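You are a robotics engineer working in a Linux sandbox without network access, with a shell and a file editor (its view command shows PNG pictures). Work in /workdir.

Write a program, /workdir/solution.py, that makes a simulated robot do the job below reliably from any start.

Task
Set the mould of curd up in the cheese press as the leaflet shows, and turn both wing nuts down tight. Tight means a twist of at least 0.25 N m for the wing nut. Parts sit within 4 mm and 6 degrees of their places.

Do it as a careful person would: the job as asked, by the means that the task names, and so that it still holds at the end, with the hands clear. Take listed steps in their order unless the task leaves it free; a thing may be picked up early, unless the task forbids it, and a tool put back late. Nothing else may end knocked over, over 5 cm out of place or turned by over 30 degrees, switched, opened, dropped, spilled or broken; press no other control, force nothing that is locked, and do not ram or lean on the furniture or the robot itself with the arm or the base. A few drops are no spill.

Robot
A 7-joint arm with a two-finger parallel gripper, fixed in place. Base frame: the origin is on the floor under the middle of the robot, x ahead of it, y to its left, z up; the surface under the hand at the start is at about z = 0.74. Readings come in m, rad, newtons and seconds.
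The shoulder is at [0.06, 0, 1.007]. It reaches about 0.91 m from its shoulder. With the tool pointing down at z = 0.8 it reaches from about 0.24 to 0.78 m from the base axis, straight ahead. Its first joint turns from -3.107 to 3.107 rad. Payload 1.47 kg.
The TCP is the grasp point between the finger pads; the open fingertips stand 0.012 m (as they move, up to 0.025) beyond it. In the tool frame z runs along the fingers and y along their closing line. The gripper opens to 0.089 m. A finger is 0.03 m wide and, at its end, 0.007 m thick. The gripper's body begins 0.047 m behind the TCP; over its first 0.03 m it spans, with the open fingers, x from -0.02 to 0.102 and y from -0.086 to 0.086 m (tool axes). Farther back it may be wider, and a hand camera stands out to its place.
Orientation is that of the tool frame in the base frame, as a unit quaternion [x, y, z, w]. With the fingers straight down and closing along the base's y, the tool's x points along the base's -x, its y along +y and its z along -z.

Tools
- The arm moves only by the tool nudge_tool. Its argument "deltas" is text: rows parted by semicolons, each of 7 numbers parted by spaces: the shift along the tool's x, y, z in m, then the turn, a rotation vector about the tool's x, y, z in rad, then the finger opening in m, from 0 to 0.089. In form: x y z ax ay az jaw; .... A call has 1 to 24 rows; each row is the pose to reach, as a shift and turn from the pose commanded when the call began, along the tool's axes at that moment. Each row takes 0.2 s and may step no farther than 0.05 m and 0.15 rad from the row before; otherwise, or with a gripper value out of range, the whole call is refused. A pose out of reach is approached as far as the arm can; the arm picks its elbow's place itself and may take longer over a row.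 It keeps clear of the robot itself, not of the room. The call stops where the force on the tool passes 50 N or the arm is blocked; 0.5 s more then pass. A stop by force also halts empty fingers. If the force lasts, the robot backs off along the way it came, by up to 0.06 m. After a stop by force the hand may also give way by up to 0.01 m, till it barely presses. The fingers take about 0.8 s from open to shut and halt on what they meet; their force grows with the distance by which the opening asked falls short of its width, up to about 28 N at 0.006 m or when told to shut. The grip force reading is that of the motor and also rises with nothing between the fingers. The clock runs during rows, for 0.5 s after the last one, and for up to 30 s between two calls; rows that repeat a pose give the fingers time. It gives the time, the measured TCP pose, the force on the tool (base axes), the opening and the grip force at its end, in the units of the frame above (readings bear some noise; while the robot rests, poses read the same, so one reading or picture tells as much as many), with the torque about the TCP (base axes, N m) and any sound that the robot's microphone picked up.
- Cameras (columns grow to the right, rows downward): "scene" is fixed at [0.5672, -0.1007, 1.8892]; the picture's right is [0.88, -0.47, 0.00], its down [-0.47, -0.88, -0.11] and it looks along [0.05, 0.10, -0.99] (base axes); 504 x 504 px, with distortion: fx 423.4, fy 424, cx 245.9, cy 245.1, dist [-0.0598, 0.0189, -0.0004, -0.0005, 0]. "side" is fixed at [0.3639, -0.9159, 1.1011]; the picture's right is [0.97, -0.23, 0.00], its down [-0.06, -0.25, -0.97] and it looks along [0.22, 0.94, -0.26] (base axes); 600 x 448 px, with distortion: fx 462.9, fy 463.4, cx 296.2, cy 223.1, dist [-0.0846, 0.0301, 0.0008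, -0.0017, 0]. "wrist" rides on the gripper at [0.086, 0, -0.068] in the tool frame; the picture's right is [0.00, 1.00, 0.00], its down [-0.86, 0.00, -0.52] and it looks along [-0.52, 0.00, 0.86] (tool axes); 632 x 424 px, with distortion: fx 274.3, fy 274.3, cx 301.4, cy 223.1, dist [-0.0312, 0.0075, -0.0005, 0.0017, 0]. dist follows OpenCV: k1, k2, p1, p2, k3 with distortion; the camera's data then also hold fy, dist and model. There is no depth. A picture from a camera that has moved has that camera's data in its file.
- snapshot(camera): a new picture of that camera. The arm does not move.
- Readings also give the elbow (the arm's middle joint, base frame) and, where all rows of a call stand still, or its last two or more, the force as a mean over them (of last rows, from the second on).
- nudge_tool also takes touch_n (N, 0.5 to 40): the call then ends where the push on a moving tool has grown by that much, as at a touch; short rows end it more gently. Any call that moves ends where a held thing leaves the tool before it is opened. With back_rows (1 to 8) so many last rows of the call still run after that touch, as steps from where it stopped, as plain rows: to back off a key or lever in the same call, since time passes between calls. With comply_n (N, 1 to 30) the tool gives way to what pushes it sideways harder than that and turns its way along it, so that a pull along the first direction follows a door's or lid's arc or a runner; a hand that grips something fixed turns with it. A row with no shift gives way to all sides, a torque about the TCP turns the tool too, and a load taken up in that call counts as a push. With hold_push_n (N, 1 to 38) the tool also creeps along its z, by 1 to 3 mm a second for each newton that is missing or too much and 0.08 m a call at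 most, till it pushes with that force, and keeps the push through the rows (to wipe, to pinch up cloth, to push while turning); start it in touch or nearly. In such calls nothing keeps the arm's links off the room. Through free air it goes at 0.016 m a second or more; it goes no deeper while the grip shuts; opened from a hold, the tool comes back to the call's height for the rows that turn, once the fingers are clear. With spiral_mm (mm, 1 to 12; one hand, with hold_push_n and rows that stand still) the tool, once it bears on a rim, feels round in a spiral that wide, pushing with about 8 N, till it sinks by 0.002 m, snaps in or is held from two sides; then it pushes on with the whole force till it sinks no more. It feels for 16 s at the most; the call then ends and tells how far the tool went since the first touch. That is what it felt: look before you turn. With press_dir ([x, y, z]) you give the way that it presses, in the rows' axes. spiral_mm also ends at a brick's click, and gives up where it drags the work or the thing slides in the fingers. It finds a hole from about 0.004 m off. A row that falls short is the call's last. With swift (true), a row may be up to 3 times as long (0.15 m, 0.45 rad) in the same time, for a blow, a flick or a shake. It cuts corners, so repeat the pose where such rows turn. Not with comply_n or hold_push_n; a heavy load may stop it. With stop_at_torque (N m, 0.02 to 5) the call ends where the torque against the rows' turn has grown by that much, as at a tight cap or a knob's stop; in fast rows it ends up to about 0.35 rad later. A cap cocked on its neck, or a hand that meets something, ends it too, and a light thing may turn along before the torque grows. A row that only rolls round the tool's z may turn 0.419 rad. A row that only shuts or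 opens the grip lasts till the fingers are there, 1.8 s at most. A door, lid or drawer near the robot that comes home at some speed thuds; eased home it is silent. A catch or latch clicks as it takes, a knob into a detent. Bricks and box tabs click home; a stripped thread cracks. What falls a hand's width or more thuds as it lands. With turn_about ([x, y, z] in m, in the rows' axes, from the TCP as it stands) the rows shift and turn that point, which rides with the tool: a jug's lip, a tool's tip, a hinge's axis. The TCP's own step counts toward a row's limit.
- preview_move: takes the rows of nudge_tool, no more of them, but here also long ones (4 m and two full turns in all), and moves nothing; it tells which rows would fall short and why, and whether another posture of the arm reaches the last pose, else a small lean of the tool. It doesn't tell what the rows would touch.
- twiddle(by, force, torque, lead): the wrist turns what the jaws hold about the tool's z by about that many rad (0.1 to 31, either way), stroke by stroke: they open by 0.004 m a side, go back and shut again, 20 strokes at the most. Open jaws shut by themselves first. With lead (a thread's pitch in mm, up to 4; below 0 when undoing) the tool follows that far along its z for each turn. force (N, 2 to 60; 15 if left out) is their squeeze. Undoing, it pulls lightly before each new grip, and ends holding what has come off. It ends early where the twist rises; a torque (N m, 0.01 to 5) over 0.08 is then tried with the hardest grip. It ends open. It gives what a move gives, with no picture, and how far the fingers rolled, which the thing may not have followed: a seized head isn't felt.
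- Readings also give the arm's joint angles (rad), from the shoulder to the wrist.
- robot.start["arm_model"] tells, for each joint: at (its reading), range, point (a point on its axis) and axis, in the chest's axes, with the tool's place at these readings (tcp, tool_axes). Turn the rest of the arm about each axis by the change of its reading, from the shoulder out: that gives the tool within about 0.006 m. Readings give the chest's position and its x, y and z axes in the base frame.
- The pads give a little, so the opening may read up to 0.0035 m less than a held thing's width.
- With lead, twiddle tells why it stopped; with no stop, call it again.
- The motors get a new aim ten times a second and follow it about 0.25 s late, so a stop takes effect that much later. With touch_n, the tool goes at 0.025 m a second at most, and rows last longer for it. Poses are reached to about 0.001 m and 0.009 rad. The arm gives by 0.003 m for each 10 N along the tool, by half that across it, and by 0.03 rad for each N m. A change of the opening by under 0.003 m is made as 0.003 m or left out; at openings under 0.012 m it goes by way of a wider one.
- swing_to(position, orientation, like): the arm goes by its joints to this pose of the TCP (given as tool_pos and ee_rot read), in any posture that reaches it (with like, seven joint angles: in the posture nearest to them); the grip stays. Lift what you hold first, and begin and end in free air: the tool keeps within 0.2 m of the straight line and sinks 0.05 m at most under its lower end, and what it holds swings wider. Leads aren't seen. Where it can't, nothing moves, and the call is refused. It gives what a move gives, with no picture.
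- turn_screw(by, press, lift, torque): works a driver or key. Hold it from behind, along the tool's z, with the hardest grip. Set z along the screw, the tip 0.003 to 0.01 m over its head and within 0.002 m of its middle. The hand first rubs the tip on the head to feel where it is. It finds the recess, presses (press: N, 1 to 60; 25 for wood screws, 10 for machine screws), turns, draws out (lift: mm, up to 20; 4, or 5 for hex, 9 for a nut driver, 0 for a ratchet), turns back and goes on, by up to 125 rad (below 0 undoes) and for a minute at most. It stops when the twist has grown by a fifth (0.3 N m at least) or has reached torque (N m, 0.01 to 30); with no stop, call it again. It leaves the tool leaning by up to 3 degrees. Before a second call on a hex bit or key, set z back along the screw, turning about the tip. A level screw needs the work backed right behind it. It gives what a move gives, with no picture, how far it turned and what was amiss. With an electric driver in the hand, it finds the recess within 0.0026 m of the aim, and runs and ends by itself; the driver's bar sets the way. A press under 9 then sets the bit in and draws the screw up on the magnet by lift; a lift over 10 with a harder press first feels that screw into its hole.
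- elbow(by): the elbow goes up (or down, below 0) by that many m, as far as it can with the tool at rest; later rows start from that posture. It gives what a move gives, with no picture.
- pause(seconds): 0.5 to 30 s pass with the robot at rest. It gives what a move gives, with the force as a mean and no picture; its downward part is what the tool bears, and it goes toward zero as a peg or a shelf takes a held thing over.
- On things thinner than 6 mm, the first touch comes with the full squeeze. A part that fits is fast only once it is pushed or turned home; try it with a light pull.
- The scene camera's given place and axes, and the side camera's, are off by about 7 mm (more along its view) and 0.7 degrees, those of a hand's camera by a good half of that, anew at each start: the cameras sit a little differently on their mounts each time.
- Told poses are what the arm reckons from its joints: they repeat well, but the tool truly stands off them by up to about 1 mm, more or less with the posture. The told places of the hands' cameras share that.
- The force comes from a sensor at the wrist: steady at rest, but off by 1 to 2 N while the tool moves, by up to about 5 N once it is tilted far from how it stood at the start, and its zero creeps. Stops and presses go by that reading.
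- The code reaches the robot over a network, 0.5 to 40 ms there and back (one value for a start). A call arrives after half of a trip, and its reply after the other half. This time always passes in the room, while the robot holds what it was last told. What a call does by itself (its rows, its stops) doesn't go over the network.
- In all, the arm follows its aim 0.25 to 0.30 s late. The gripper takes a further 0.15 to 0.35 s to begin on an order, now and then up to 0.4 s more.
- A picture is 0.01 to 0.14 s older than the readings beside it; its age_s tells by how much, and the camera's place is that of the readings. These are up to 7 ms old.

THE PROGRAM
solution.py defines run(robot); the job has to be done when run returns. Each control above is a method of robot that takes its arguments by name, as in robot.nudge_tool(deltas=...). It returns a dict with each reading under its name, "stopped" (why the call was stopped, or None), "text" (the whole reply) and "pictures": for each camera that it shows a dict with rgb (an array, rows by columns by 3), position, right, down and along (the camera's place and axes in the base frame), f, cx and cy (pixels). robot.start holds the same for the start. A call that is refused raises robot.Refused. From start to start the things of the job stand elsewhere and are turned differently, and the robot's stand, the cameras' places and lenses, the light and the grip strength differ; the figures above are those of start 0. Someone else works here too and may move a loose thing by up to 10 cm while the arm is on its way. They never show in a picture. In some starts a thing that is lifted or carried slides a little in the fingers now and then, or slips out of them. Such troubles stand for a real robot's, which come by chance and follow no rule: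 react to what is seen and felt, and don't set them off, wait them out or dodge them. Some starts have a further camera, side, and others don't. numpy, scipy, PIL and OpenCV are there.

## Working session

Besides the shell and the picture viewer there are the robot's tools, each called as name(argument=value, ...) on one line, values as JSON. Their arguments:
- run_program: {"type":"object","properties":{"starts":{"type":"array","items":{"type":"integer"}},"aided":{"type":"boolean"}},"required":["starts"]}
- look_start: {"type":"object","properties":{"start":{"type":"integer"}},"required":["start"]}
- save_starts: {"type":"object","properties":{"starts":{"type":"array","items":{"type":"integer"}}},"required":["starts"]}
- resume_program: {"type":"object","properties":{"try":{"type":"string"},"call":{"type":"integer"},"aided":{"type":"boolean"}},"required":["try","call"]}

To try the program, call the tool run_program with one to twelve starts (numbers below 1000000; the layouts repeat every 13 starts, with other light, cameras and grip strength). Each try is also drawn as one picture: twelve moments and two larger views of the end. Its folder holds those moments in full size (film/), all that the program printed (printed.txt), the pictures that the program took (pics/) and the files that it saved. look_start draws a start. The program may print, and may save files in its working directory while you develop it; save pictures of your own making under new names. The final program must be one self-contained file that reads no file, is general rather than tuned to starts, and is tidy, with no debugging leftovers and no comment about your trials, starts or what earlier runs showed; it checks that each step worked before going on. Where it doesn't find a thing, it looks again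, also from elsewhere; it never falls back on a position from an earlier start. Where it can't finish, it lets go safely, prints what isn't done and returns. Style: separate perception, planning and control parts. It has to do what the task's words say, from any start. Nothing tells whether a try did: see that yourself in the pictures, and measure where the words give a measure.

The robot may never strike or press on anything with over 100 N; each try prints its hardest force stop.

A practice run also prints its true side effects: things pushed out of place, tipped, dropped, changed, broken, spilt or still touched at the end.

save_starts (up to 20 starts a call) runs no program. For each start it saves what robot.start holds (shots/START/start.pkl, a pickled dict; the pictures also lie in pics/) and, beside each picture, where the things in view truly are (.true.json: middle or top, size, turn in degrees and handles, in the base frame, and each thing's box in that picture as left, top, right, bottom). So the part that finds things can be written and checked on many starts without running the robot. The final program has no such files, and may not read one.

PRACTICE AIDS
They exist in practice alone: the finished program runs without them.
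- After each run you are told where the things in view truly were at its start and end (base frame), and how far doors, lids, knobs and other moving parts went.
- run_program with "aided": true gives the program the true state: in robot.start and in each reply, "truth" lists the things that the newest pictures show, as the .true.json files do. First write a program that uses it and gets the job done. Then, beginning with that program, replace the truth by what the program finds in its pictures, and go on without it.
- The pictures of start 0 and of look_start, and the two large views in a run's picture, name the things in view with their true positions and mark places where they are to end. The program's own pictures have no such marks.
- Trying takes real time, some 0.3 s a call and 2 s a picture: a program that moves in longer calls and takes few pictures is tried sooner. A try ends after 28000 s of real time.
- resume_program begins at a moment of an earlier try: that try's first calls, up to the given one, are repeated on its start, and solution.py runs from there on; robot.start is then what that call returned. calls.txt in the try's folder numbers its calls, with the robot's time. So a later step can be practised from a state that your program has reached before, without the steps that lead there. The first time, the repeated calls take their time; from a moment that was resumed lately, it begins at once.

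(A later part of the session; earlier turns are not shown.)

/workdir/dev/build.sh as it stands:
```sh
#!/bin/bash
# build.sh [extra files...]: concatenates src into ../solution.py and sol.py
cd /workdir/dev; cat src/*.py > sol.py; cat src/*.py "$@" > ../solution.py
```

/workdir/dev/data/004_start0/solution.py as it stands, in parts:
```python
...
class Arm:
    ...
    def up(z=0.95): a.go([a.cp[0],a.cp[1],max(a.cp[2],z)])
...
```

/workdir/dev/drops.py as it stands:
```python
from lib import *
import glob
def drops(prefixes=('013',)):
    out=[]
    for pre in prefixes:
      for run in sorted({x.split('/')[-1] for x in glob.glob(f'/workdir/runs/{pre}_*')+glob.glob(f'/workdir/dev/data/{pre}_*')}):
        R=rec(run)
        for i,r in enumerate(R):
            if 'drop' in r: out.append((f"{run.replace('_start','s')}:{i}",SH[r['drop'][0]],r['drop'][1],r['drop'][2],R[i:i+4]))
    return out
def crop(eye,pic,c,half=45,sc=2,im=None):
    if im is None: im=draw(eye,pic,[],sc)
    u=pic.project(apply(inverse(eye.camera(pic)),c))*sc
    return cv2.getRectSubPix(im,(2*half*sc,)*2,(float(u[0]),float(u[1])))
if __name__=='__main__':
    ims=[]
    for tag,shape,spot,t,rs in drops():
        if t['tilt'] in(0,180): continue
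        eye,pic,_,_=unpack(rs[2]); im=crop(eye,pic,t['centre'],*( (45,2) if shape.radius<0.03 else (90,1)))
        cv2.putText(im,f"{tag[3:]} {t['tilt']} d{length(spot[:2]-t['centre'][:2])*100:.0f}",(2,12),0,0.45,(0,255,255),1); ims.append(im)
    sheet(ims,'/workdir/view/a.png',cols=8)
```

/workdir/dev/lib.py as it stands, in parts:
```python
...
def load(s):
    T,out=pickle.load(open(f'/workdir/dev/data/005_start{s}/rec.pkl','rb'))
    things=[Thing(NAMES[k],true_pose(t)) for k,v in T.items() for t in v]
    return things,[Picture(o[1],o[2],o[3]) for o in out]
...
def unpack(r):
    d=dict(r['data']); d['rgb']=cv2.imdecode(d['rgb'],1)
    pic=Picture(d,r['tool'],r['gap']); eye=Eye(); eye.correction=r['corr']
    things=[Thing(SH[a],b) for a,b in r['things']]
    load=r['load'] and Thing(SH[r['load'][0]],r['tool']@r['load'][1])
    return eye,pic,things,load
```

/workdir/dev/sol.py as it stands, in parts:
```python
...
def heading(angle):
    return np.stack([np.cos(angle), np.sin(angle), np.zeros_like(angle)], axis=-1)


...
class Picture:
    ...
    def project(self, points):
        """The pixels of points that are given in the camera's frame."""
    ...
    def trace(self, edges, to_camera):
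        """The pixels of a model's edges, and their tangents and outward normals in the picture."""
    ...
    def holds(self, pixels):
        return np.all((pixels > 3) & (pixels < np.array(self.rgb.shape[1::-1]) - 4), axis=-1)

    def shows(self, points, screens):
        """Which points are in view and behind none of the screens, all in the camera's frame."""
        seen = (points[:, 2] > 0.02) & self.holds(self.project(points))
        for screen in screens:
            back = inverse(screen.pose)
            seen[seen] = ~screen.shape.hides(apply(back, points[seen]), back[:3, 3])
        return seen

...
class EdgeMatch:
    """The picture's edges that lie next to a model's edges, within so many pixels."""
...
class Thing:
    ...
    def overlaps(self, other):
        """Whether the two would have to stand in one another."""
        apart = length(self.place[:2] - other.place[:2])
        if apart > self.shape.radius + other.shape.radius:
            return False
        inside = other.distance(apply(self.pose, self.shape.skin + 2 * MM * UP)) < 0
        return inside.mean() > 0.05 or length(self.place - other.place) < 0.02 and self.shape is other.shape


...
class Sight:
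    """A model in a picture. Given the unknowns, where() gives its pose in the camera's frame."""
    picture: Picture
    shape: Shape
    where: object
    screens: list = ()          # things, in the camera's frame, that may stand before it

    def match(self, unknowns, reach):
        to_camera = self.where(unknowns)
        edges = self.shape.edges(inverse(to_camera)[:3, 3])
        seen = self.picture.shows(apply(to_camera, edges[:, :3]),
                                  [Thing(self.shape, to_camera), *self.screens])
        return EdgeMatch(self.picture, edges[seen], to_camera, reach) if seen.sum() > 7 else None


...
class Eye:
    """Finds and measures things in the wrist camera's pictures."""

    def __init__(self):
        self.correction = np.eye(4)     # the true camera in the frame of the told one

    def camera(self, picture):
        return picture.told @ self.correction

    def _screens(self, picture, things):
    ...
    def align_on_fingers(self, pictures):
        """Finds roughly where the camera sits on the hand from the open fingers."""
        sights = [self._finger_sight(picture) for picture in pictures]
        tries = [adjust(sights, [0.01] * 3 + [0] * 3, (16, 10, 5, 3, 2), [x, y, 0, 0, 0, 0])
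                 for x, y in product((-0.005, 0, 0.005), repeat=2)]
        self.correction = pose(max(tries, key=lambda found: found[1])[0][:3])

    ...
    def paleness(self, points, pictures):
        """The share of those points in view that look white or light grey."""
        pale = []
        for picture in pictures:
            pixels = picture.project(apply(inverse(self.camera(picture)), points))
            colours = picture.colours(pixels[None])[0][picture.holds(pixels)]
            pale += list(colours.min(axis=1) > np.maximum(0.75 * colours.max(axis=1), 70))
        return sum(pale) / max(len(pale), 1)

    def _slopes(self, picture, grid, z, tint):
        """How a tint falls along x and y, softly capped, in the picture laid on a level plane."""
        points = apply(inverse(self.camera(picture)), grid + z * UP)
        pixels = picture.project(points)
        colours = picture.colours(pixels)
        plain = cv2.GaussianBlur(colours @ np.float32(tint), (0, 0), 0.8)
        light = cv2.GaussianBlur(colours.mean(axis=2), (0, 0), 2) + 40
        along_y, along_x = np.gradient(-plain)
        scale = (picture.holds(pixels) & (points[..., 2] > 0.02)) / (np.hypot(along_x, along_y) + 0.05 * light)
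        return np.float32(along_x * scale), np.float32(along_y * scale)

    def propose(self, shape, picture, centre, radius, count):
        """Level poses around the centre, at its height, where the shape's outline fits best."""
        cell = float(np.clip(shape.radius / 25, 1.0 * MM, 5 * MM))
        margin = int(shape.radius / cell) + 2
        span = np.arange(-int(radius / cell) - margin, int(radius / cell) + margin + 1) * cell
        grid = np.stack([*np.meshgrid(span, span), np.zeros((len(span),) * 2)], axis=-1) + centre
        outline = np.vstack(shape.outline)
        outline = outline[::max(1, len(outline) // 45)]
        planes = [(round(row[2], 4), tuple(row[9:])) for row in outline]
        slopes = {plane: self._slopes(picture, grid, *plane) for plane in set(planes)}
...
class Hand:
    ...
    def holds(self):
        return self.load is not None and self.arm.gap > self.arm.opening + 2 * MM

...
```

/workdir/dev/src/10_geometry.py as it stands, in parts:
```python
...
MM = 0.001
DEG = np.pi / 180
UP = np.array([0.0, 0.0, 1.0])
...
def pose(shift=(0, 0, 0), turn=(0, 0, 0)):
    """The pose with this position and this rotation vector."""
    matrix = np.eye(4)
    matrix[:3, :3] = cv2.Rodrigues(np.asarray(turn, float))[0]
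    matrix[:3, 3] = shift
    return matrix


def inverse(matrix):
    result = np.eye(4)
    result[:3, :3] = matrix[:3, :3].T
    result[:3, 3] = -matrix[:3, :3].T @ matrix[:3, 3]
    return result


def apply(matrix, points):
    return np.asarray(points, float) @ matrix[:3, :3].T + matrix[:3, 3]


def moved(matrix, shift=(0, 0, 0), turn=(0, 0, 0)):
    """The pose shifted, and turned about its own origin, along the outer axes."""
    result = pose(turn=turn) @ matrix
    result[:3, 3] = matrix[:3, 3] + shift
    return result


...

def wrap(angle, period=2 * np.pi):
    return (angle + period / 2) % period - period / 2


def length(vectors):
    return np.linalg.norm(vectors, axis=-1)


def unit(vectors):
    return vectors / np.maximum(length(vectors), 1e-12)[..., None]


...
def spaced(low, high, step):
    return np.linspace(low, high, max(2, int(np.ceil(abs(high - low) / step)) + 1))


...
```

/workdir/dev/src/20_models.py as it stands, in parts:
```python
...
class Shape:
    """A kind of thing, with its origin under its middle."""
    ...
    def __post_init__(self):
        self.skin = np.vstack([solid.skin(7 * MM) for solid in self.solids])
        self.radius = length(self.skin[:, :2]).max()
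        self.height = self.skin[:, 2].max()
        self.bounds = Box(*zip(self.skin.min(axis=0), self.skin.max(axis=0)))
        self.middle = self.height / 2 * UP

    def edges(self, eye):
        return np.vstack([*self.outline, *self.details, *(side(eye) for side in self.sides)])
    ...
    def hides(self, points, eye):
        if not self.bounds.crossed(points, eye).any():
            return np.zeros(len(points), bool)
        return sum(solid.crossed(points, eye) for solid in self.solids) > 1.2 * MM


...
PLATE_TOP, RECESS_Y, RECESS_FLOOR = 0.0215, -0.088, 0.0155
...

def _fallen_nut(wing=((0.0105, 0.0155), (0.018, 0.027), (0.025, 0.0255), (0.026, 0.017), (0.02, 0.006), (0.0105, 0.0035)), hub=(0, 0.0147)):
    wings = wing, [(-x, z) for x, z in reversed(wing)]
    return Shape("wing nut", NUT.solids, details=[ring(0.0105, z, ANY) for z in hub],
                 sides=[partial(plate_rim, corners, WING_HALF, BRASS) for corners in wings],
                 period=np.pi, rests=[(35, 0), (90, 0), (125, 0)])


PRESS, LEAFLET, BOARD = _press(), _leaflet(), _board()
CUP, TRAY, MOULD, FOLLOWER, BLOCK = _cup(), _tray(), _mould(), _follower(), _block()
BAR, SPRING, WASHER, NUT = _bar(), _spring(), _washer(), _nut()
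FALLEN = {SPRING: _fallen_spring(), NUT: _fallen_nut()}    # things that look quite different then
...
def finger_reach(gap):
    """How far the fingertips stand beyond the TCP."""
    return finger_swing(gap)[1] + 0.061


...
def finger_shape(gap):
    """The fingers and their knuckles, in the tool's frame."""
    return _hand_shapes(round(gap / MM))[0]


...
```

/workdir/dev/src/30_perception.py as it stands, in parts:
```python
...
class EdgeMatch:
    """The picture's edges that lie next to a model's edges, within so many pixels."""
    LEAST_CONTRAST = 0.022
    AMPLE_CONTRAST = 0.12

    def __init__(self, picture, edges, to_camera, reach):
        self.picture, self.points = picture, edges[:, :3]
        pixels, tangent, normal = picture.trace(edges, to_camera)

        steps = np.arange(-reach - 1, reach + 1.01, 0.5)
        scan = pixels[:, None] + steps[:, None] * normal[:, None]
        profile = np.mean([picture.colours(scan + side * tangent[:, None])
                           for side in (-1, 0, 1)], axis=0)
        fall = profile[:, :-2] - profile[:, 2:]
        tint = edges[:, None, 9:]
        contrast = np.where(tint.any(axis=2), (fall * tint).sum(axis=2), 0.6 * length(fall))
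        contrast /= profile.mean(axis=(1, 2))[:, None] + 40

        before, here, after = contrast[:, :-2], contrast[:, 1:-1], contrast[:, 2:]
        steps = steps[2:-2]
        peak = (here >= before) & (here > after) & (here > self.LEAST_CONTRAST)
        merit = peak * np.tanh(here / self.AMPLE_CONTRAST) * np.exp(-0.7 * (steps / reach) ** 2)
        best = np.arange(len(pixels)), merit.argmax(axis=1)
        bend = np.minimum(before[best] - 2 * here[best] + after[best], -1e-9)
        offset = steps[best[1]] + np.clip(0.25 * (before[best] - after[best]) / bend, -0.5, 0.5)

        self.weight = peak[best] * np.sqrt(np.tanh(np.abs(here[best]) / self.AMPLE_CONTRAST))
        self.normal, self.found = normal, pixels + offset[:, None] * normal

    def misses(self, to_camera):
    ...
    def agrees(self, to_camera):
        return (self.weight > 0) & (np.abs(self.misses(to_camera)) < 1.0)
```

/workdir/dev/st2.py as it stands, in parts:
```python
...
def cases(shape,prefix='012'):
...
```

View /workdir/view/a.png

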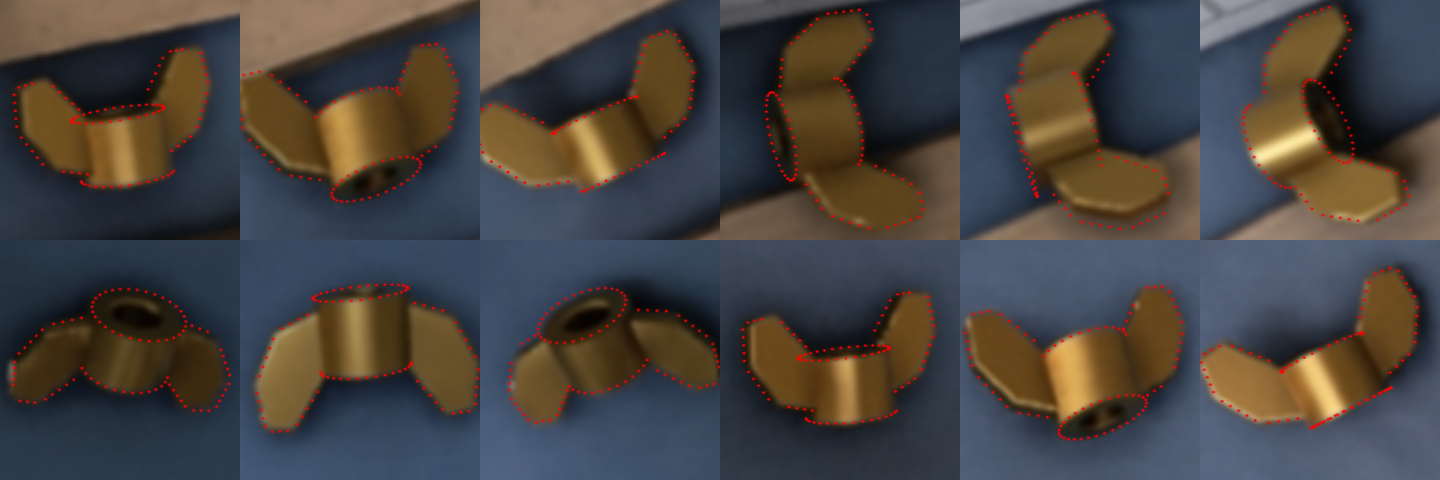

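```bash
cd /workdir/dev && cp -r src src_ctx3 && python3 - <<'EOF'
p='src/20_models.py'; s=open(p).read()
a=s.index('def _fallen_nut('); b=s.index('    return Shape("wing nut", NUT.solids')
s=s[:a]+'''def _fallen_nut():
    wing = [(0.0105, 0.0163), (0.0182, 0.0265), (0.0247, 0.0258), (0.0259, 0.0164), (0.0198, 0.006),
            (0.0105, 0.003)]
    wings = wing, [(-x, z) for x, z in reversed(wing)]
'''+s[b:].replace('for z in hub]','for z in (0, 0.015)]')
open(p,'w').write(s)
EOF
cat > src/35_eye.py <<'EOF'
@dataclass(eq=False)
class Thing:
    shape: Shape
    pose: np.ndarray
    fallen: bool = False        # it does not stand level on the table, the board or the press

    @property
    def place(self):
        return self.pose[:3, 3]

    @property
    def middle(self):
        return apply(self.pose, self.shape.middle)

    @property
    def skin(self):
        return apply(self.pose, self.shape.skin)

    def distance(self, points):
        return self.shape.distance(apply(inverse(self.pose), points))

    def overlaps(self, other):
        """Whether the two would have to stand in one another."""
        apart = length(self.middle - other.middle)
        if apart > self.shape.size + other.shape.size:
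            return False
        twin = self.shape.name == other.shape.name and apart < 0.012
        return twin or (other.distance(self.skin + 3 * MM * UP) < -MM).mean() > 0.05


@dataclass
class Fit:
    """How well a model lies on the pictures."""
    pose: np.ndarray
    agrees: np.ndarray          # for each sample of its edges in view, whether it was seen there

    @property
    def share(self):
        return self.agrees.sum() / max(len(self.agrees), 40)

    @property
    def evidence(self):
        return (self.agrees - 0.4).sum()


@dataclass
class Sight:
    """A model in a picture. Given the unknowns, where() gives its pose in the camera's frame."""
    picture: Picture
    shape: Shape
    where: object
    screens: list = ()          # things, in the camera's frame, that may stand before it

    def match(self, unknowns, reach):
        to_camera = self.where(unknowns)
        edges = self.shape.edges(inverse(to_camera)[:3, 3])
        seen = self.picture.shows(apply(to_camera, edges[:, :3]),
                                  [Thing(self.shape, to_camera), *self.screens])
        return EdgeMatch(self.picture, edges[seen], to_camera, reach) if seen.sum() > 7 else None


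def adjust(sights, spread, reaches, start=None):
    """The unknowns that lay the models on the pictures' edges, and which samples then agree.

    Each unknown is expected within its spread of zero. The search narrows through the reaches.
    """
    spread = np.asarray(spread, float)
    unknowns = np.zeros(len(spread)) if start is None else np.array(start, float)
    free = np.flatnonzero(spread)
    probes = 1e-6 * np.eye(len(spread))[free]
    for reach in reaches:
        pairs = [(sight, match) for sight in sights if (match := sight.match(unknowns, reach))]
        if not pairs:
            return unknowns, np.zeros(1, bool)

        def misses(values):
            return np.concatenate([match.misses(sight.where(values)) for sight, match in pairs])

        trust = np.concatenate([match.weight for _, match in pairs])
        miss = misses(unknowns)
        slopes = np.array([misses(unknowns + probe) - miss for probe in probes]).T * 1e6
        step = np.zeros(len(free))
        for _ in range(5):
            weight = trust ** 2 / (1 + ((miss + slopes @ step) / (0.25 * reach)) ** 2)
            pull = spread[free] ** -2.0
            step = -np.linalg.solve((slopes.T * weight) @ slopes + np.diag(pull),
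                                    (slopes.T * weight) @ miss + pull * unknowns[free])
        unknowns[free] += step
    return unknowns, np.concatenate([match.agrees(sight.where(unknowns)) for sight, match in pairs])


class Eye:
    """Finds and measures things in the wrist camera's pictures."""
    LEVEL = (0.01, 0.01, 0, 0, 0, 0.2)          # how far a thing on a level top may be off a rough pose
    FREE = (0.01, 0.01, 0.008, 0.2, 0.2, 0.2)   # and one that may lie in any way

    def __init__(self):
        self.correction = np.eye(4)     # the true camera in the frame of the told one

    def camera(self, picture):
        return picture.told @ self.correction

    def _screens(self, picture, things):
        back = inverse(self.camera(picture))
        things = [*things, Thing(finger_shape(picture.gap), picture.tool)]
        return [Thing(thing.shape, back @ thing.pose) for thing in things]

    def exposed(self, thing, picture, others):
        """The share of a thing's upper half that the picture should show."""
        points = thing.skin[thing.skin[:, 2] >= thing.middle[2]][::3]
        return picture.shows(apply(inverse(self.camera(picture)), points), self._screens(picture, others)).mean()

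    def measure(self, shape, rough, pictures, others=(), spread=LEVEL, reaches=(5, 3, 2)):
        """The fit of a thing near a rough pose."""
        def sight(picture):
            back = inverse(self.camera(picture))
            return Sight(picture, shape, lambda x: back @ moved(rough, x[:3], x[3:]),
                         self._screens(picture, others))

        change, agrees = adjust([sight(picture) for picture in pictures], spread, reaches)
        return Fit(moved(rough, change[:3], change[3:]), agrees)

    def measure_fallen(self, shape, rough, pictures, others, restarts):
        """The best fit in all six ways, from a rough pose and from so many more around it."""
        chance = np.random.default_rng(0)
        fits = [self.measure(shape, rough, pictures, others, self.FREE, (6, 4, 3, 2))]
        for _ in range(restarts):
            best = best_of(fits).pose
            turn = [*chance.normal(0, 0.08, 2), chance.normal(0, 0.15 if shape.period else 2)]
            jolt = pose(shape.middle + chance.normal(0, [0.002, 0.002, 0.004]), turn) @ pose(-shape.middle)
            deeper = chance.normal(0, 0.015) * (best - self.camera(pictures[0]))[:3, 3]
            fits.append(self.measure(shape, moved(best @ jolt, deeper), pictures, others, self.FREE, (6, 4, 3, 2)))
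        return best_of(fits)

    def in_hand(self, load, picture, others, slide, reaches):
        """The fit, in the tool's frame, of a held thing that may have slid down by about so much."""
        tool = inverse(self.camera(picture)) @ picture.tool
        pads = pose((0, 0, finger_reach(picture.gap) - 0.008))
        rough = moved(load.pose, -slide * picture.tool[2, :3])

        def slid(change):
            return pads @ pose(change[:3], change[3:]) @ inverse(pads) @ rough

        sight = Sight(picture, load.shape, lambda x: tool @ slid(x), self._screens(picture, others))
        change, agrees = adjust([sight], reaches[0] * np.array([1, 0.2, 1, 2, 15, 2]) * 1e-4, reaches)
        return Fit(slid(change), agrees)

    def align_on_fingers(self, pictures):
        """Finds roughly where the camera sits on the hand from the open fingers."""
        sights = [self._finger_sight(picture) for picture in pictures]
        tries = [adjust(sights, [0.01] * 3 + [0] * 3, (16, 10, 5, 3, 2), [x, y, 0, 0, 0, 0])
                 for x, y in product((-0.005, 0, 0.005), repeat=2)]
        self.correction = self.correction @ pose(max(tries, key=lambda found: found[1].mean())[0][:3])

    def _finger_sight(self, picture):
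        tool = inverse(self.camera(picture)) @ picture.tool
        return Sight(picture, finger_shape(picture.gap), lambda x: inverse(pose(x[:3], x[3:6])) @ tool)

    def calibrate(self, press, pictures):
        """Finds the camera's mount and fits the press together, from pictures taken all round it."""
        def sight(picture):
            back = inverse(self.camera(picture))
            return Sight(picture, PRESS,
                         lambda x: inverse(pose(x[:3], x[3:6])) @ back @ moved(press, x[6:9], x[9] * UP),
                         self._screens(picture, ()))

        sights = [*map(sight, pictures), *map(self._finger_sight, pictures)]
        change, agrees = adjust(sights, [0.003] * 3 + [0.01] * 3 + [0.01] * 3 + [0.1], (7, 5, 3, 2, 2))
        self.correction = self.correction @ pose(change[:3], change[3:6])
        return Fit(moved(press, change[6:9], change[9] * UP), agrees)

    def paleness(self, points, pictures):
        """The share of those points in view that look white or light grey."""
        pale = []
        for picture in pictures:
            pixels = picture.project(apply(inverse(self.camera(picture)), points))
            colours = picture.colours(pixels[None])[0][picture.holds(pixels)]
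            pale += list(colours.min(axis=1) > np.maximum(0.75 * colours.max(axis=1), 70))
        return sum(pale) / max(len(pale), 1)

    def _slopes(self, picture, grid, z, tint):
        """How a tint falls along x and y, softly capped, in the picture laid on a level plane."""
        points = apply(inverse(self.camera(picture)), grid + z * UP)
        pixels = picture.project(points)
        colours = picture.colours(pixels)
        plain = cv2.GaussianBlur(colours @ np.float32(tint), (0, 0), 0.8)
        light = cv2.GaussianBlur(colours.mean(axis=2), (0, 0), 2) + 40
        along_y, along_x = np.gradient(-plain)
        scale = (picture.holds(pixels) & (points[..., 2] > 0.02)) / (np.hypot(along_x, along_y) + 0.05 * light)
        return np.float32(along_x * scale), np.float32(along_y * scale)

    def propose(self, shape, picture, centre, radius, count):
        """Level poses around the centre, at its height, where the shape's outline fits best."""
        cell = float(np.clip(shape.radius / 25, 1.0 * MM, 5 * MM))
        margin = int(shape.radius / cell) + 2
        span = np.arange(-int(radius / cell) - margin, int(radius / cell) + margin + 1) * cell
        grid = np.stack([*np.meshgrid(span, span), np.zeros((len(span),) * 2)], axis=-1) + centre
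        outline = np.vstack(shape.outline)
        outline = outline[::max(1, len(outline) // 45)]
        planes = [(round(row[2], 4), tuple(row[9:])) for row in outline]
        slopes = {plane: self._slopes(picture, grid, *plane) for plane in set(planes)}

        size = len(span) - 2 * margin
        best, best_yaw = np.full((size, size), -np.inf, np.float32), np.zeros((size, size))
        for yaw in np.arange(0, shape.period or 1e-3, 1.6 * cell / shape.radius):
            turn = pose(turn=yaw * UP)
            cells = np.rint(apply(turn, outline[:, :3])[:, :2] / cell).astype(int) + margin
            score = np.zeros((size, size), np.float32)
            for (x, y), out, plane in zip(cells, apply(turn, outline[:, 6:9]), planes):
                for slope, share in zip(slopes[plane], out):
                    cv2.scaleAdd(slope[y:y + size, x:x + size], share, score, score)
            best_yaw[score > best] = yaw
            np.maximum(best, score, out=best)

        poses = []
        for _ in range(count):
            y, x = np.unravel_index(best.argmax(), best.shape)
            if best[y, x] < 0.15 * len(outline):
                break
            poses.append(pose(grid[y + margin, x + margin], best_yaw[y, x] * UP))
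            cv2.circle(best, (int(x), int(y)), 6, -1.0, -1)
        return poses

    def search(self, shape, pictures, centre, radius, others=(), count=4):
        """The fits of such a thing that may stand level within the radius."""
        return [self.measure(shape, rough, pictures, others) for picture in pictures
                for rough in self.propose(shape, picture, centre, radius, count)]

    def propose_fallen(self, shape, picture, spots, spacing):
        """Rough poses of a thing that has fallen near one of the spots of a grid, the best first."""
        back, cell = inverse(self.camera(picture)), max(2.5 * MM, shape.radius / 20)
        grain = picture.grain(0.5 * cell / MM)
        span = spaced(-spacing / 2, spacing / 2, cell)
        offsets = np.array(list(product(span, span, [0])))
        found = []
        for tilts, spot in product(shape.rests, spots):
            rest = pose(turn=np.array([*tilts, 0]) * DEG) @ pose(-shape.middle)
            middle = spot - apply(rest, shape.skin)[:, 2].min() * UP
            centre = picture.project(apply(back, middle))
            if not picture.holds(centre):
                continue
            shifts, tries = picture.project(apply(back, middle + offsets)) - centre, []
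            for yaw in np.arange(0, 2 * np.pi, 2.2 * cell / max(shape.radius, 0.02)):
                rough = pose(middle, yaw * UP) @ rest
                eye = inverse(back @ rough)[:3, 3]
                edges = shape.edges(eye)[::2]
                pixels, _, normal = picture.trace(edges[~shape.hides(edges[:, :3], eye)], back @ rough)
                if len(pixels) > 11:
                    wanted = (normal @ [1, 1j]) ** 2
                    seen = cv2.remap(grain, np.float32(shifts[:, None] + pixels), None, cv2.INTER_LINEAR)
                    scores = (seen[..., 0] @ wanted.real + seen[..., 1] @ wanted.imag) / len(pixels)
                    tries.append((scores.max(), moved(rough, offsets[scores.argmax()])))
            found += sorted(tries, key=lambda pair: -pair[0])[:3]
        return [rough for _, rough in sorted(found, key=lambda pair: -pair[0])]


def best_of(fits):
    return max(fits, key=lambda fit: fit.evidence)


EOF
cat > src/36_scene.py <<'EOF'
class Scene:
    """The things that have been seen, and where they are."""
    SURE = 0.55         # the share of a thing's edges that has to be seen to find it
    LIKELY = 0.35       # and to confirm it where it is expected
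    CLEARLY = 0.15      # by how much it has to be greater to show that a thing has shifted
    NEAR = (8, 5, 3, 2)

    def __init__(self, eye, table):
        self.eye, self.table = eye, table
        self.press = None
        self.loose, self.seated = [], []
        self.footing = []       # points of the table on which something has been seen to stand

    def things(self, but=None):
        return [thing for thing in (self.press, *self.seated, *self.loose) if thing not in (but, None)]

    def stock(self, shape):
        return [thing for thing in self.loose if thing.shape.name == shape.name]

    def on_table(self, place):
        hull = cv2.convexHull(np.float32(self.footing))
        return cv2.pointPolygonTest(hull, (float(place[0]), float(place[1])), False) >= 0

    def ground(self, place):
        """The height of the top on which a loose thing would stand there."""
        foot = np.array([[place[0], place[1], self.table + MM]])
        tops = {BOARD: BOARD.height, PRESS: PLATE_TOP}
        return self.table + max([tops[thing.shape] for thing in self.things()
                                 if thing.shape in tops and thing.distance(foot)[0] < 0], default=0)

    def _credible(self, shape, fits):
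        """The fits that are sure and lie in no known thing, the best first."""
        return [fit for fit in sorted(fits, key=lambda fit: -fit.evidence)
                if fit.share >= self.SURE and not any(map(Thing(shape, fit.pose).overlaps, self.things()))]

    def standing(self, shape, pictures, centre, radius):
        """The fits of such things that stand level in free places within the radius."""
        small = shape.radius < BOARD.radius / 2
        fits = []
        for top in (0, BOARD.height, PLATE_TOP) if small else (0,):
            middle = np.array([centre[0], centre[1], self.table + top])
            fits += self.eye.search(shape, pictures, middle, radius, self.things())
        return self._credible(shape, [fit for fit in fits
                                      if abs(self.ground(fit.pose[:3, 3]) - fit.pose[2, 3]) < MM])

    def lying(self, shape, picture, centre, radius):
        """The fits of such things that lie in any way, on the table or on other things."""
        spacing, spots = 0.08, []
        skins = np.vstack([thing.skin for thing in self.things() if thing.shape is not LEAFLET])
        span = np.arange(-int(radius / spacing), int(radius / spacing) + 1) * spacing
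        for x, y in product(centre[0] + span, centre[1] + span):
            heights = skins[np.abs(skins[:, :2] - [x, y]).max(axis=1) < spacing / 2, 2] - self.table
            spots += [np.array([x, y, self.table + 0.004 + 0.03 * level])
                      for level in {0, *np.rint(heights / 0.03)}]
        return self._credible(shape, [self.eye.measure_fallen(shape, rough, [picture], self.things(), 3)
                                      for rough in self.eye.propose_fallen(shape, picture, spots, spacing)[:40]])

    def discover(self, shape, pictures, centre, radius, most):
        """Adds standing things of the shape, as far as they are seen, till there are so many."""
        for fit in self.standing(shape, pictures, centre, radius):
            thing = Thing(shape, fit.pose)
            if shape is LEAFLET and not self._faces_robot(thing, pictures):
                continue
            if len(self.stock(shape)) < most and not any(map(thing.overlaps, self.loose)):
                self.loose.append(thing)
                self.footing.append(thing.place[:2])

    def _faces_robot(self, leaflet, pictures):
        white = self.eye.paleness(leaflet.skin[::20], pictures) > 0.5
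        return white and leaflet.pose[:2, 1] @ unit(leaflet.place[:2]) > 0.3

    def suspects(self, shape, picture, centre):
        """The places where one picture seems to show one more such thing, the likeliest first."""
        fits = self.standing(shape, [picture], centre, 0.2)
        fits += self.lying(FALLEN.get(shape, shape), picture, centre, 0.2)
        places = []
        for fit in sorted(fits, key=lambda fit: -fit.share * fit.evidence):
            place = apply(fit.pose, shape.middle)
            if all(length(place - other) > 0.03 for other in places):
                places.append(place)
        return places

    def examine(self, shape, pictures, place):
        """Adds and gives the thing at a place, if close pictures from several sides bear it out."""
        model = FALLEN.get(shape, shape)
        standing = self.standing(shape, pictures, place, 0.03)
        roughs = [fit.pose for picture in pictures for fit in self.lying(model, picture, place, 0)[:3]]
        fits = [self.eye.measure_fallen(model, rough, pictures, self.things(), 3) for rough in roughs]
        if fits:
            fits.append(self.eye.measure_fallen(model, best_of(fits).pose, pictures, self.things(), 25))
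        lying = self._credible(model, fits)
        if standing and not (lying and lying[0].share > standing[0].share + 0.06 and tilt_of(lying[0].pose) > 0.1):
            self.loose.append(Thing(shape, standing[0].pose))
        elif lying:
            self.loose.append(Thing(model, lying[0].pose, fallen=True))
        return self.loose[-1] if standing or lying else None

    def in_view(self, thing, picture):
        return self.eye.exposed(thing, picture, self.things(but=thing)) > 0.7

    def refresh(self, picture):
        """Measures the loose things in view anew, and follows those that have been moved."""
        for thing in [thing for thing in self.loose if thing.shape is not LEAFLET and not thing.fallen]:
            if self.in_view(thing, picture) and not self.confirm(thing, [picture], self.SURE):
                self.loose.remove(thing)
                elsewhere = self.standing(thing.shape, [picture], thing.place, 0.13)
                thing.pose = elsewhere[0].pose if elsewhere else thing.pose
                self.loose.append(thing)

    def confirm(self, thing, pictures, least=LIKELY, spread=Eye.LEVEL):
        """Measures a thing where it is expected. Tells whether it is there."""
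        fit = best_of(self.eye.measure(thing.shape, thing.pose, pictures, self.things(but=thing), spread, reaches)
                      for reaches in (self.NEAR, self.NEAR[-2:]))
        if fit.share >= least:
            thing.pose = fit.pose
        return fit.share >= least

    def confirm_press(self, picture, held=()):
        """Measures the press anew. Tells whether it is still there or close by."""
        old, others = self.press.pose, [*self.things(but=self.press), *held]
        still = self.eye.measure(PRESS, old, [picture], others, (0.5 * MM, 0.5 * MM, 0, 0, 0, 0.002), (2, 2))
        shifted = self.eye.measure(PRESS, old, [picture], others, reaches=(12, *self.NEAR))
        if shifted.share > max(still.share + self.CLEARLY, self.SURE):
            self.move_press(shifted.pose)
            return True
        if still.share >= self.LIKELY:
            self.move_press(moved(still.pose, (old - still.pose)[:3, 3] / 2))
        return still.share >= self.LIKELY

    def move_press(self, new):
        """What is seated in the press goes along with it."""
        change = new @ inverse(self.press.pose)
        for thing in (self.press, *self.seated):
            thing.pose = change @ thing.pose

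    def follow_slide(self, load, picture):
        """Corrects the pose of the held thing if it has clearly slid in the fingers."""
        still = self.eye.in_hand(load, picture, (), 0, (2, 2))
        slid = best_of(self.eye.in_hand(load, picture, (), slide * MM, self.NEAR) for slide in (0, 4, 8, 12))
        if slid.share > max(still.share + self.CLEARLY, self.SURE):
            load.pose = slid.pose


EOF
python3 - <<'EOF'
p='/workdir/dev/src/20_models.py'; s=open(p).read()
s=s.replace('''        self.middle = self.height / 2 * UP
''','''        self.middle = self.height / 2 * UP
        self.size = length(self.skin - self.middle).max()
''');open(p,'w').write(s)
p='/workdir/dev/src/10_geometry.py'; s=open(p).read()
s=s.replace('''def wrap(angle''','''def tilt_of(matrix):
    """The angle between a pose's z axis and the vertical, whichever end is up."""
    return np.arccos(min(abs(matrix[2, 2]), 1.0))


def wrap(angle''');open(p,'w').write(s)
EOF
./build.sh dbg.py; cat > f4.py <<'EOF'
from drops import *
ims=[]; prev={}
for tag,shape,spot,t,rs in drops():
    if t['centre'][2]<0.5 or tag[3:] in ('s3:15',): continue
    if len(sys.argv)>1 and not any(k in shape.name or k==tag[3:] for k in sys.argv[1:]): continue
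    eye,pic,things,_=unpack(rs[0]); sc=Scene(eye,rs[0]['table']); sc.press=things[0]; sc.loose=things[1:]
    for old in prev.setdefault(tag.split(':')[0],[]):
        sc.loose=[old if x.shape.name==old.shape.name and length((x.middle-old.middle)[:2])<0.02 else x for x in sc.loose]
    pics=[unpack(r)[1] for r in rs[1:]]; c=np.array(t['centre'])
    t0=time.time(); S=sc.suspects(shape,pic,spot); t1=time.time()
    d=[round(length((p-c)[:2])*1e3) for p in S]; msg=''
    for p in [p for p in S if length((p-c)[:2])>0.03][:1]:
        th=sc.examine(shape,pics,p)
        if th: sc.loose.remove(th); msg=f' FALSE {(th.middle-c)*1e3}'
    th=sc.examine(shape,pics,c+0.005)
    mid=(shape.bounds.low+shape.bounds.high)/2
    print(tag[3:],shape.name[-6:],t['tilt'],d,f'{t1-t0:.0f}s',th and (th.fallen,round(np.arccos(th.pose[2,2])/DEG),((apply(th.pose,mid)-c)*1e3).round().astype(int).tolist(),float(round(eye.measure(th.shape,th.pose,pics,sc.things(th),reaches=(2,)).share,2))),f'{time.time()-t1:.0f}s',msg,flush=True)
    if th: prev[tag.split(':')[0]].append(th)
EOF
(python3 f4.py spring nut washer > /tmp/a.txt 2>&1 &  python3 f4.py cup block foll bar tray mould > /tmp/b.txt 2>&1; wait); cat /tmp/a.txt /tmp/b.txt
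```

```text
s2:33 spring 90 [2, 13, 38, 55] 3s (True, 88, [1, 1, -1], 0.96) 8s  FALSE [ 0.84  1.49 -0.69]
s2:40 spring 90 [1, 95] 3s (True, 90, [0, 0, 1], 0.9) 5s 
s2:48 washer 180 [1, 202, 265] 3s (True, 0, [1, 1, 0], 0.9) 4s 
s2:55 ng nut 90 [1] 9s (True, 90, [-1, 1, 0], 0.86) 5s 
s2:62 ng nut 0 [1, 25, 80] 9s (False, 0, [0, 1, -1], 0.87) 10s 
s3:34 spring 90 [1, 14] 3s (True, 92, [0, 1, -1], 0.99) 3s 
s3:41 spring 180 [0] 2s (False, 0, [0, 1, 0], 0.75) 1s 
s3:48 washer 180 [0, 190, 193] 3s (False, 0, [-1, 0, 0], 0.82) 4s  FALSE [ 28.66 146.58 152.88]
s3:58 ng nut 90 [125, 271] 9s (True, 87, [0, 1, -1], 0.69) 7s  FALSE [ -60.61 -109.12    9.29]
s5:38 spring 90 [2] 3s (True, 90, [2, 0, -1], 0.98) 3s 
s5:45 spring 90 [2, 71, 3, 54] 3s (True, 90, [0, -1, 0], 0.9) 5s 
s5:52 washer 180 [170, 157, 1, 144, 158, 174, 182, 22] 4s (False, 0, [2, -1, 0], 0.68) 5s  FALSE [-35.59 176.79  74.77]
s5:59 ng nut 0 [158, 165, 160, 211] 9s (True, 0, [1, 0, -1], 0.83) 13s  FALSE [-22.32 144.97  64.88]
s5:66 ng nut 124 [2, 229, 218, 276] 10s (True, 123, [1, -1, 0], 0.74) 9s  FALSE [ 12.18 203.56  66.84]
s6:36 spring 50 [1, 4] 3s (True, 50, [0, 1, -1], 0.84) 4s 
s6:43 spring 90 [2, 72, 14] 3s (True, 90, [1, 0, -1], 0.93) 5s  FALSE [-49.39  42.12  35.91]
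s6:54 ng nut 0 [0, 189, 160, 99, 41, 9, 29, 265] 8s (False, 0, [0, 0, -1], 0.8) 9s 
s6:61 ng nut 0 [0, 115, 216, 141] 9s (True, 0, [0, -1, 0], 0.84) 11s 
s7:29 spring 90 [1, 11] 3s (True, 92, [1, 1, 0], 0.91) 3s 
s7:36 spring 90 [3, 18, 82, 85] 3s (True, 90, [0, -1, 0], 1.0) 6s  FALSE [-70.06 -12.48  21.92]
s7:43 washer 0 [1, 216, 201, 130, 178, 178, 152, 204, 130, 254] 3s (False, 0, [0, -1, 1], 0.9) 4s  FALSE [152.37 233.29  77.5 ]
s7:50 ng nut 0 [1, 162] 8s (True, 1, [0, 0, 1], 0.85) 8s  FALSE [114.24 120.43  41.41]
s8:38 spring 90 [2, 9] 3s (True, 89, [0, -1, 0], 0.95) 4s 
s8:45 spring 109 [38, 8] 3s (True, 109, [0, 0, -1], 0.97) 6s  FALSE [ 0.06  0.67 -0.58]
s8:52 washer 180 [1, 186, 196, 116, 231, 241] 3s (False, 0, [0, -1, 0], 0.89) 4s  FALSE [ 77.72 189.82  68.23]
s8:59 ng nut 0 [352] 8s (False, 0, [0, 0, 0], 0.9) 4s 
s8:66 ng nut 90 [3, 183, 299, 220] 9s (True, 90, [-1, -1, -1], 0.92) 4s 
s2:10 ey cup 0 [8, 52, 65, 97, 87, 113, 78, 189, 176] 4s (False, 0, [0, 0, -1], 0.78) 6s  FALSE [ 0.24 -0.2  -0.58]
s2:19 llower 20 [1] 10s (True, 20, [0, 1, 0], 0.93) 6s 
s2:26 ss bar 0 [1, 164] 5s (False, 0, [0, 1, 0], 0.95) 4s 
s2:69 mould 19 [115] 9s None 6s 
s3:27 ss bar 0 [1, 201] 4s (False, 0, [0, 1, 0], 0.94) 4s 
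s3:65 y tray 0 [13, 212] 9s (False, 0, [-1, -1, 0], 0.87) 5s  FALSE [ 155.66 -108.76   81.22]
s3:72 mould 14 [5, 68, 76] 9s (False, 0, [14, 15, -8], 0.62) 7s 
s5:10 ey cup 89 [1, 114, 133, 48, 141, 159, 24] 5s (True, 90, [1, 0, 1], 0.64) 6s  FALSE [ 70.83 -90.03  97.73]
s5:17  block 0 [1, 37, 188, 90, 204] 6s (False, 0, [0, 0, 0], 0.83) 10s  FALSE [ 0.37  0.23 -0.19]
s5:24 llower 0 [1] 11s (False, 0, [1, 0, 0], 0.82) 8s 
s5:31 ss bar 11 [0, 220] 4s (True, 11, [0, 0, 0], 0.95) 4s 
s5:73 mould 15 [114, 12, 9, 243] 10s (True, 17, [12, 55, -20], 0.74) 7s 
s6:10 ey cup 0 [4, 78, 91, 107, 188, 177, 108] 4s (False, 0, [0, 0, -1], 0.77) 5s  FALSE [85.69 19.06 11.06]
s6:17  block 0 [1, 209, 190, 55, 73] 5s (False, 0, [1, 0, 0], 0.81) 6s  FALSE [-140.17 -127.88   38.37]
s6:24 llower 17 [1] 9s (True, 17, [0, 1, 0], 0.97) 6s 
s6:68 y tray 9 [145, 15, 3] 11s (True, 15, [27, -1, -6], 0.56) 9s  FALSE [ 112.17 -104.69   37.95]
s7:19 llower 20 [1] 9s (True, 20, [0, 0, 1], 0.95) 6s 
s7:62 y tray 15 [13, 156] 9s (True, 16, [0, 0, 0], 0.94) 9s  FALSE [  83.05 -140.73   43.27]
s8:10 ey cup 0 [4, 70, 89, 184, 47, 102] 4s (False, 0, [0, 0, 0], 0.83) 6s 
s8:17  block 0 [1, 87, 161] 5s (False, 0, [1, -1, 0], 0.95) 6s 
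s8:24 llower 26 [1] 10s (True, 26, [0, 0, 0], 0.93) 6s 
s8:31 ss bar 15 [0, 211] 5s (True, 16, [0, 0, 0], 0.92) 4s 
s8:73 y tray 8 [14, 149] 11s (True, 8, [1, 0, -1], 0.94) 10s  FALSE [  78.34 -132.97   38.57]
```

```bash
cd /workdir/dev && python3 - <<'EOF'
p='src/30_perception.py'; s=open(p).read()
s=s.replace('''        self.normal, self.found = normal, pixels + offset[:, None] * normal
''','''        self.tangent, self.normal, self.found = tangent, normal, pixels + offset[:, None] * normal
''')
s=s.replace('''        return (self.weight > 0) & (np.abs(self.misses(to_camera)) < 1.0)''','''        """Which samples lie on an edge of the picture that runs their way."""
        ways = np.stack([self.tangent, self.normal])
        along, across = length(self.picture.colours(self.found + ways) - self.picture.colours(self.found - ways))
        return (self.weight > 0) & (np.abs(self.misses(to_camera)) < 1.0) & (along < self.MOST_SKEW * across)''')
s=s.replace('''    AMPLE_CONTRAST = 0.12
''','''    AMPLE_CONTRAST = 0.12
    MOST_SKEW = 0.5
''')
open(p,'w').write(s)
EOF
./build.sh dbg.py; cat > st3.py <<'EOF'
# true and displaced shares over recorded pictures
from st2 import *
for shape in (CUP,TRAY,MOULD,FOLLOWER,BLOCK,BAR,SPRING,WASHER,NUT):
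    if len(sys.argv)>1 and not any(k in shape.name for k in sys.argv[1:]): continue
    D={}
    for tag,kind,eye,pic,th,others in cases(shape):
        if kind in('other','held'): continue
        row=[]
        for skew in (99,0.5):
            EdgeMatch.MOST_SKEW=skew
            f=lambda P:best_of(eye.measure(shape,P,[pic],others,reaches=r) for r in ((8,5,3,2),(3,2)))
            a=f(th.pose); b=[f(moved(th.pose,0.012*heading(k))) for k in (0.,2.,4.)]
            row+=[a.share,max([x.share for x in b if length((x.pose-a.pose)[:3,3])>0.003],default=0)]
        D.setdefault(kind,[]).append(row)
    for k,v in D.items():
        v=np.array(v); print(f'{shape.name[-6:]:6s} {k:6s} n{len(v):3d}',*(f'| true {np.sort(v[:,j])[:2]} med {np.median(v[:,j]):.2f} false med {np.median(v[:,j+1]):.2f} max {v[:,j+1].max():.2f}' for j in (0,2)))
EOF
python3 st3.py
```

```text
ey cup hover  n 16 | true [0.04 0.84] med 0.87 false med 0.33 max 0.42 | true [0.01 0.8 ] med 0.84 false med 0.25 max 0.34
ey cup grasp  n 29 | true [0.09 0.69] med 0.79 false med 0.21 max 0.36 | true [0.06 0.65] med 0.77 false med 0.17 max 0.34
ey cup seated n 11 | true [0.87 0.89] med 0.92 false med 0.20 max 0.41 | true [0.8  0.81] med 0.87 false med 0.13 max 0.37
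y tray hover  n 11 | true [0.66 0.71] med 0.86 false med 0.66 max 0.79 | true [0.65 0.71] med 0.85 false med 0.62 max 0.77
y tray grasp  n 22 | true [0.64 0.64] med 0.73 false med 0.55 max 0.84 | true [0.62 0.63] med 0.70 false med 0.52 max 0.82
y tray seated n 11 | true [0.55 0.57] med 0.75 false med 0.60 max 0.77 | true [0.55 0.56] med 0.75 false med 0.58 max 0.76
mould  hover  n 16 | true [0.04 0.06] med 0.99 false med 0.24 max 0.27 | true [0.02 0.02] med 0.98 false med 0.22 max 0.26
mould  grasp  n 28 | true [0.61 0.68] med 0.88 false med 0.17 max 0.22 | true [0.6  0.66] med 0.87 false med 0.16 max 0.20
mould  seated n 11 | true [0.88 0.89] med 0.92 false med 0.32 max 0.36 | true [0.83 0.84] med 0.88 false med 0.27 max 0.29
llower hover  n 16 | true [0.81 0.82] med 0.90 false med 0.14 max 0.19 | true [0.79 0.8 ] med 0.87 false med 0.10 max 0.16
llower grasp  n 32 | true [0.58 0.6 ] med 0.94 false med 0.16 max 0.20 | true [0.55 0.56] med 0.90 false med 0.11 max 0.16
llower seated n  8 | true [0.34 0.59] med 0.69 false med 0.29 max 0.37 | true [0.33 0.47] med 0.67 false med 0.22 max 0.33
 block hover  n 13 | true [0.96 0.96] med 0.97 false med 0.17 max 0.23 | true [0.96 0.96] med 0.97 false med 0.14 max 0.20
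 block grasp  n 26 | true [0.82 0.83] med 0.92 false med 0.19 max 0.33 | true [0.78 0.81] med 0.89 false med 0.17 max 0.28
 block seated n  7 | true [0.84 0.85] med 0.87 false med 0.22 max 0.29 | true [0.83 0.83] med 0.84 false med 0.19 max 0.24
ss bar hover  n 19 | true [0.3  0.31] med 0.94 false med 0.00 max 0.40 | true [0.28 0.29] med 0.94 false med 0.00 max 0.38
ss bar grasp  n 34 | true [0.68 0.69] med 0.97 false med 0.38 max 0.50 | true [0.63 0.64] med 0.97 false med 0.37 max 0.50
ss bar seated n 13 | true [0.37 0.52] med 0.62 false med 0.50 max 0.57 | true [0.28 0.48] med 0.56 false med 0.46 max 0.55
spring hover  n 14 | true [0.65 0.67] med 0.72 false med 0.35 max 0.49 | true [0.59 0.61] med 0.65 false med 0.22 max 0.42
spring grasp  n 28 | true [0.51 0.52] med 0.57 false med 0.32 max 0.50 | true [0.38 0.4 ] med 0.48 false med 0.16 max 0.33
spring seated n 13 | true [0.64 0.66] med 0.75 false med 0.41 max 0.50 | true [0.54 0.61] med 0.67 false med 0.33 max 0.41
washer hover  n 12 | true [0.83 0.85] med 0.88 false med 0.13 max 0.32 | true [0.83 0.83] med 0.86 false med 0.06 max 0.25
washer grasp  n 24 | true [0.84 0.85] med 0.93 false med 0.17 max 0.33 | true [0.81 0.82] med 0.91 false med 0.08 max 0.24
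washer seated n 12 | true [0.86 0.86] med 0.89 false med 0.17 max 0.25 | true [0.86 0.86] med 0.89 false med 0.09 max 0.16
ng nut hover  n 12 | true [0.55 0.81] med 0.87 false med 0.29 max 0.35 | true [0.33 0.6 ] med 0.71 false med 0.19 max 0.25
ng nut grasp  n 22 | true [0.69 0.69] med 0.75 false med 0.31 max 0.49 | true [0.58 0.6 ] med 0.64 false med 0.23 max 0.34
```

```bash
cd /workdir/dev && cat > f5.py <<'EOF'
from drops import *
prev={}
for tag,shape,spot,t,rs in drops():
    if t['centre'][2]<0.5 or tag[3:] in ('s3:15',): continue
    if len(sys.argv)>1 and not any(k in shape.name or k==tag[3:] for k in sys.argv[1:]): continue
    EdgeMatch.MOST_SKEW=0.7
    eye,pic,things,_=unpack(rs[0]); sc=Scene(eye,rs[0]['table']); sc.press=things[0]; sc.loose=things[1:]
    for old in prev.setdefault(tag.split(':')[0],[]):
        sc.loose=[old if x.shape.name==old.shape.name and length((x.middle-old.middle)[:2])<0.02 else x for x in sc.loose]
    pics=[unpack(r)[1] for r in rs[1:]]; c=np.array(t['centre']); model=FALLEN.get(shape,shape)
    out=[]
    for name,F in (('S',sc.standing(shape,[pic],spot,0.2)),('L',sc.lying(model,pic,spot,0.2))):
        d=np.array([length((apply(f.pose,shape.middle)-c)[:2]) for f in F])
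        for lab,idx in (('true',np.flatnonzero(d<0.016)),('false',np.flatnonzero(d>0.04))):
            if len(idx):
                f=F[idx[0]]; th=Thing(model,f.pose); gap=min(th.skin[:,2].min()-sc.table,*[o.distance(th.skin).min() for o in sc.things()])
                out.append(f'{name}{lab} {f.share:.2f}/{len(f.agrees)}'+(f' gap{gap*1e3:.0f} @{(apply(inverse(sc.press.pose),th.middle)*1e3).round().astype(int)}' if lab=='false' else ''))
    print(tag[3:],shape.name[-6:],t['tilt'],' | '.join(out),flush=True)
    th=sc.examine(shape,pics,c+0.005) if shape in(SPRING,NUT) else None
    if th: prev[tag.split(':')[0]].append(th)
EOF
(python3 f5.py spring nut > /tmp/a.txt 2>&1 &  python3 f5.py washer cup block tray mould > /tmp/b.txt 2>&1; wait); cat /tmp/a.txt /tmp/b.txt
```

```text
s2:33 spring 90 Ltrue 0.91/86
s2:40 spring 90 Ltrue 0.85/82 | Lfalse 0.58/76 gap5 @[131  39  45]
s2:55 ng nut 90 Ltrue 0.84/94
s2:62 ng nut 0 Strue 0.89/104
s3:34 spring 90 Ltrue 0.90/84
s3:41 spring 180 Strue 0.82/96
s3:58 ng nut 90 Sfalse 0.72/117 gap0 @[401  24  20] | Lfalse 0.56/81 gap9 @[ 87 -37  69]
s5:38 spring 90 Ltrue 0.85/78
s5:45 spring 90 Ltrue 0.90/84 | Lfalse 0.92/66 gap8 @[108  78  46]
s5:59 ng nut 0 Ltrue 0.76/87 | Lfalse 0.80/40 gap-5 @[383 -65   5]
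s5:66 ng nut 124 Ltrue 0.88/88 | Lfalse 0.62/90 gap9 @[ 85 -51  62]
s6:36 spring 50 Ltrue 0.89/74
s6:43 spring 90 Ltrue 0.93/80 | Lfalse 0.88/64 gap-1 @[127 -23  50]
s6:54 ng nut 0 Strue 0.87/118 | Ltrue 0.79/90 | Lfalse 0.83/42 gap2 @[ -28 -161   12]
s6:61 ng nut 0 Strue 0.83/104 | Ltrue 0.86/86 | Lfalse 0.57/83 gap-20 @[  48 -195   -9]
s7:29 spring 90 Ltrue 0.85/84
s7:36 spring 90 Ltrue 0.91/76 | Lfalse 0.79/73 gap-1 @[146   6  37]
s7:50 ng nut 0 Lfalse 0.61/67 gap10 @[53 29 79]
s8:38 spring 90 Ltrue 0.99/80
s8:45 spring 109 Ltrue 0.88/64
s8:59 ng nut 0 
s8:66 ng nut 90 Ltrue 0.71/94 | Lfalse 0.58/64 gap23 @[ 40 -26 164]
s2:10 ey cup 0 Strue 0.72/109 | Ltrue 0.92/96 | Lfalse 0.88/51 gap17 @[-172   23   57]
s2:48 washer 180 Ltrue 1.00/90 | Lfalse 0.66/71 gap12 @[ 71 -35  78]
s2:69 mould 19 Lfalse 0.56/159 gap1 @[-27 -38  99]
s3:48 washer 180 Strue 1.00/89 | Ltrue 1.00/95 | Lfalse 0.88/48 gap9 @[-46 -30  74]
s3:65 y tray 0 Strue 1.00/178 | Ltrue 1.00/178 | Lfalse 0.71/159 gap6 @[-15 -12  73]
s3:72 mould 14 Ltrue 0.65/230 | Lfalse 0.61/149 gap8 @[  -4 -119   75]
s5:10 ey cup 89 Ltrue 0.74/126 | Lfalse 0.79/62 gap5 @[-52 -40  84]
s5:17  block 0 Strue 0.93/187 | Ltrue 0.94/187 | Lfalse 0.63/171 gap2 @[-182 -188   57]
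s5:52 washer 180 Strue 0.82/93 | Ltrue 0.84/93 | Lfalse 0.94/72 gap17 @[-24  22  83]
s5:73 mould 15 Ltrue 0.65/235 | Lfalse 0.65/197 gap13 @[-26 -47 106]
s6:10 ey cup 0 Strue 0.70/96 | Ltrue 0.92/96 | Lfalse 0.67/97 gap18 @[-185   52   58]
s6:17  block 0 Strue 0.94/185 | Ltrue 0.97/185 | Lfalse 0.60/170 gap-8 @[-210 -181   42]
s6:68 y tray 9 Ltrue 0.74/168 | Lfalse 0.79/165 gap8 @[-13 -12  75]
s7:43 washer 0 Strue 1.00/90 | Ltrue 1.00/93 | Lfalse 0.95/62 gap16 @[-39   6  82]
s7:62 y tray 15 Ltrue 1.00/178 | Lfalse 0.67/165 gap7 @[-15 -13  74]
s8:10 ey cup 0 Strue 0.65/96 | Ltrue 0.96/96 | Lfalse 0.72/61 gap13 @[ -90 -112   59]
s8:17  block 0 Strue 0.97/182 | Ltrue 0.98/181 | Lfalse 0.62/168 gap1 @[-200  -22   55]
s8:52 washer 180 Strue 1.00/90 | Ltrue 1.00/93 | Lfalse 0.89/71 gap26 @[-30 -37  92]
s8:73 y tray 8 Ltrue 1.00/174 | Lfalse 0.74/167 gap7 @[-14 -12  75]
```

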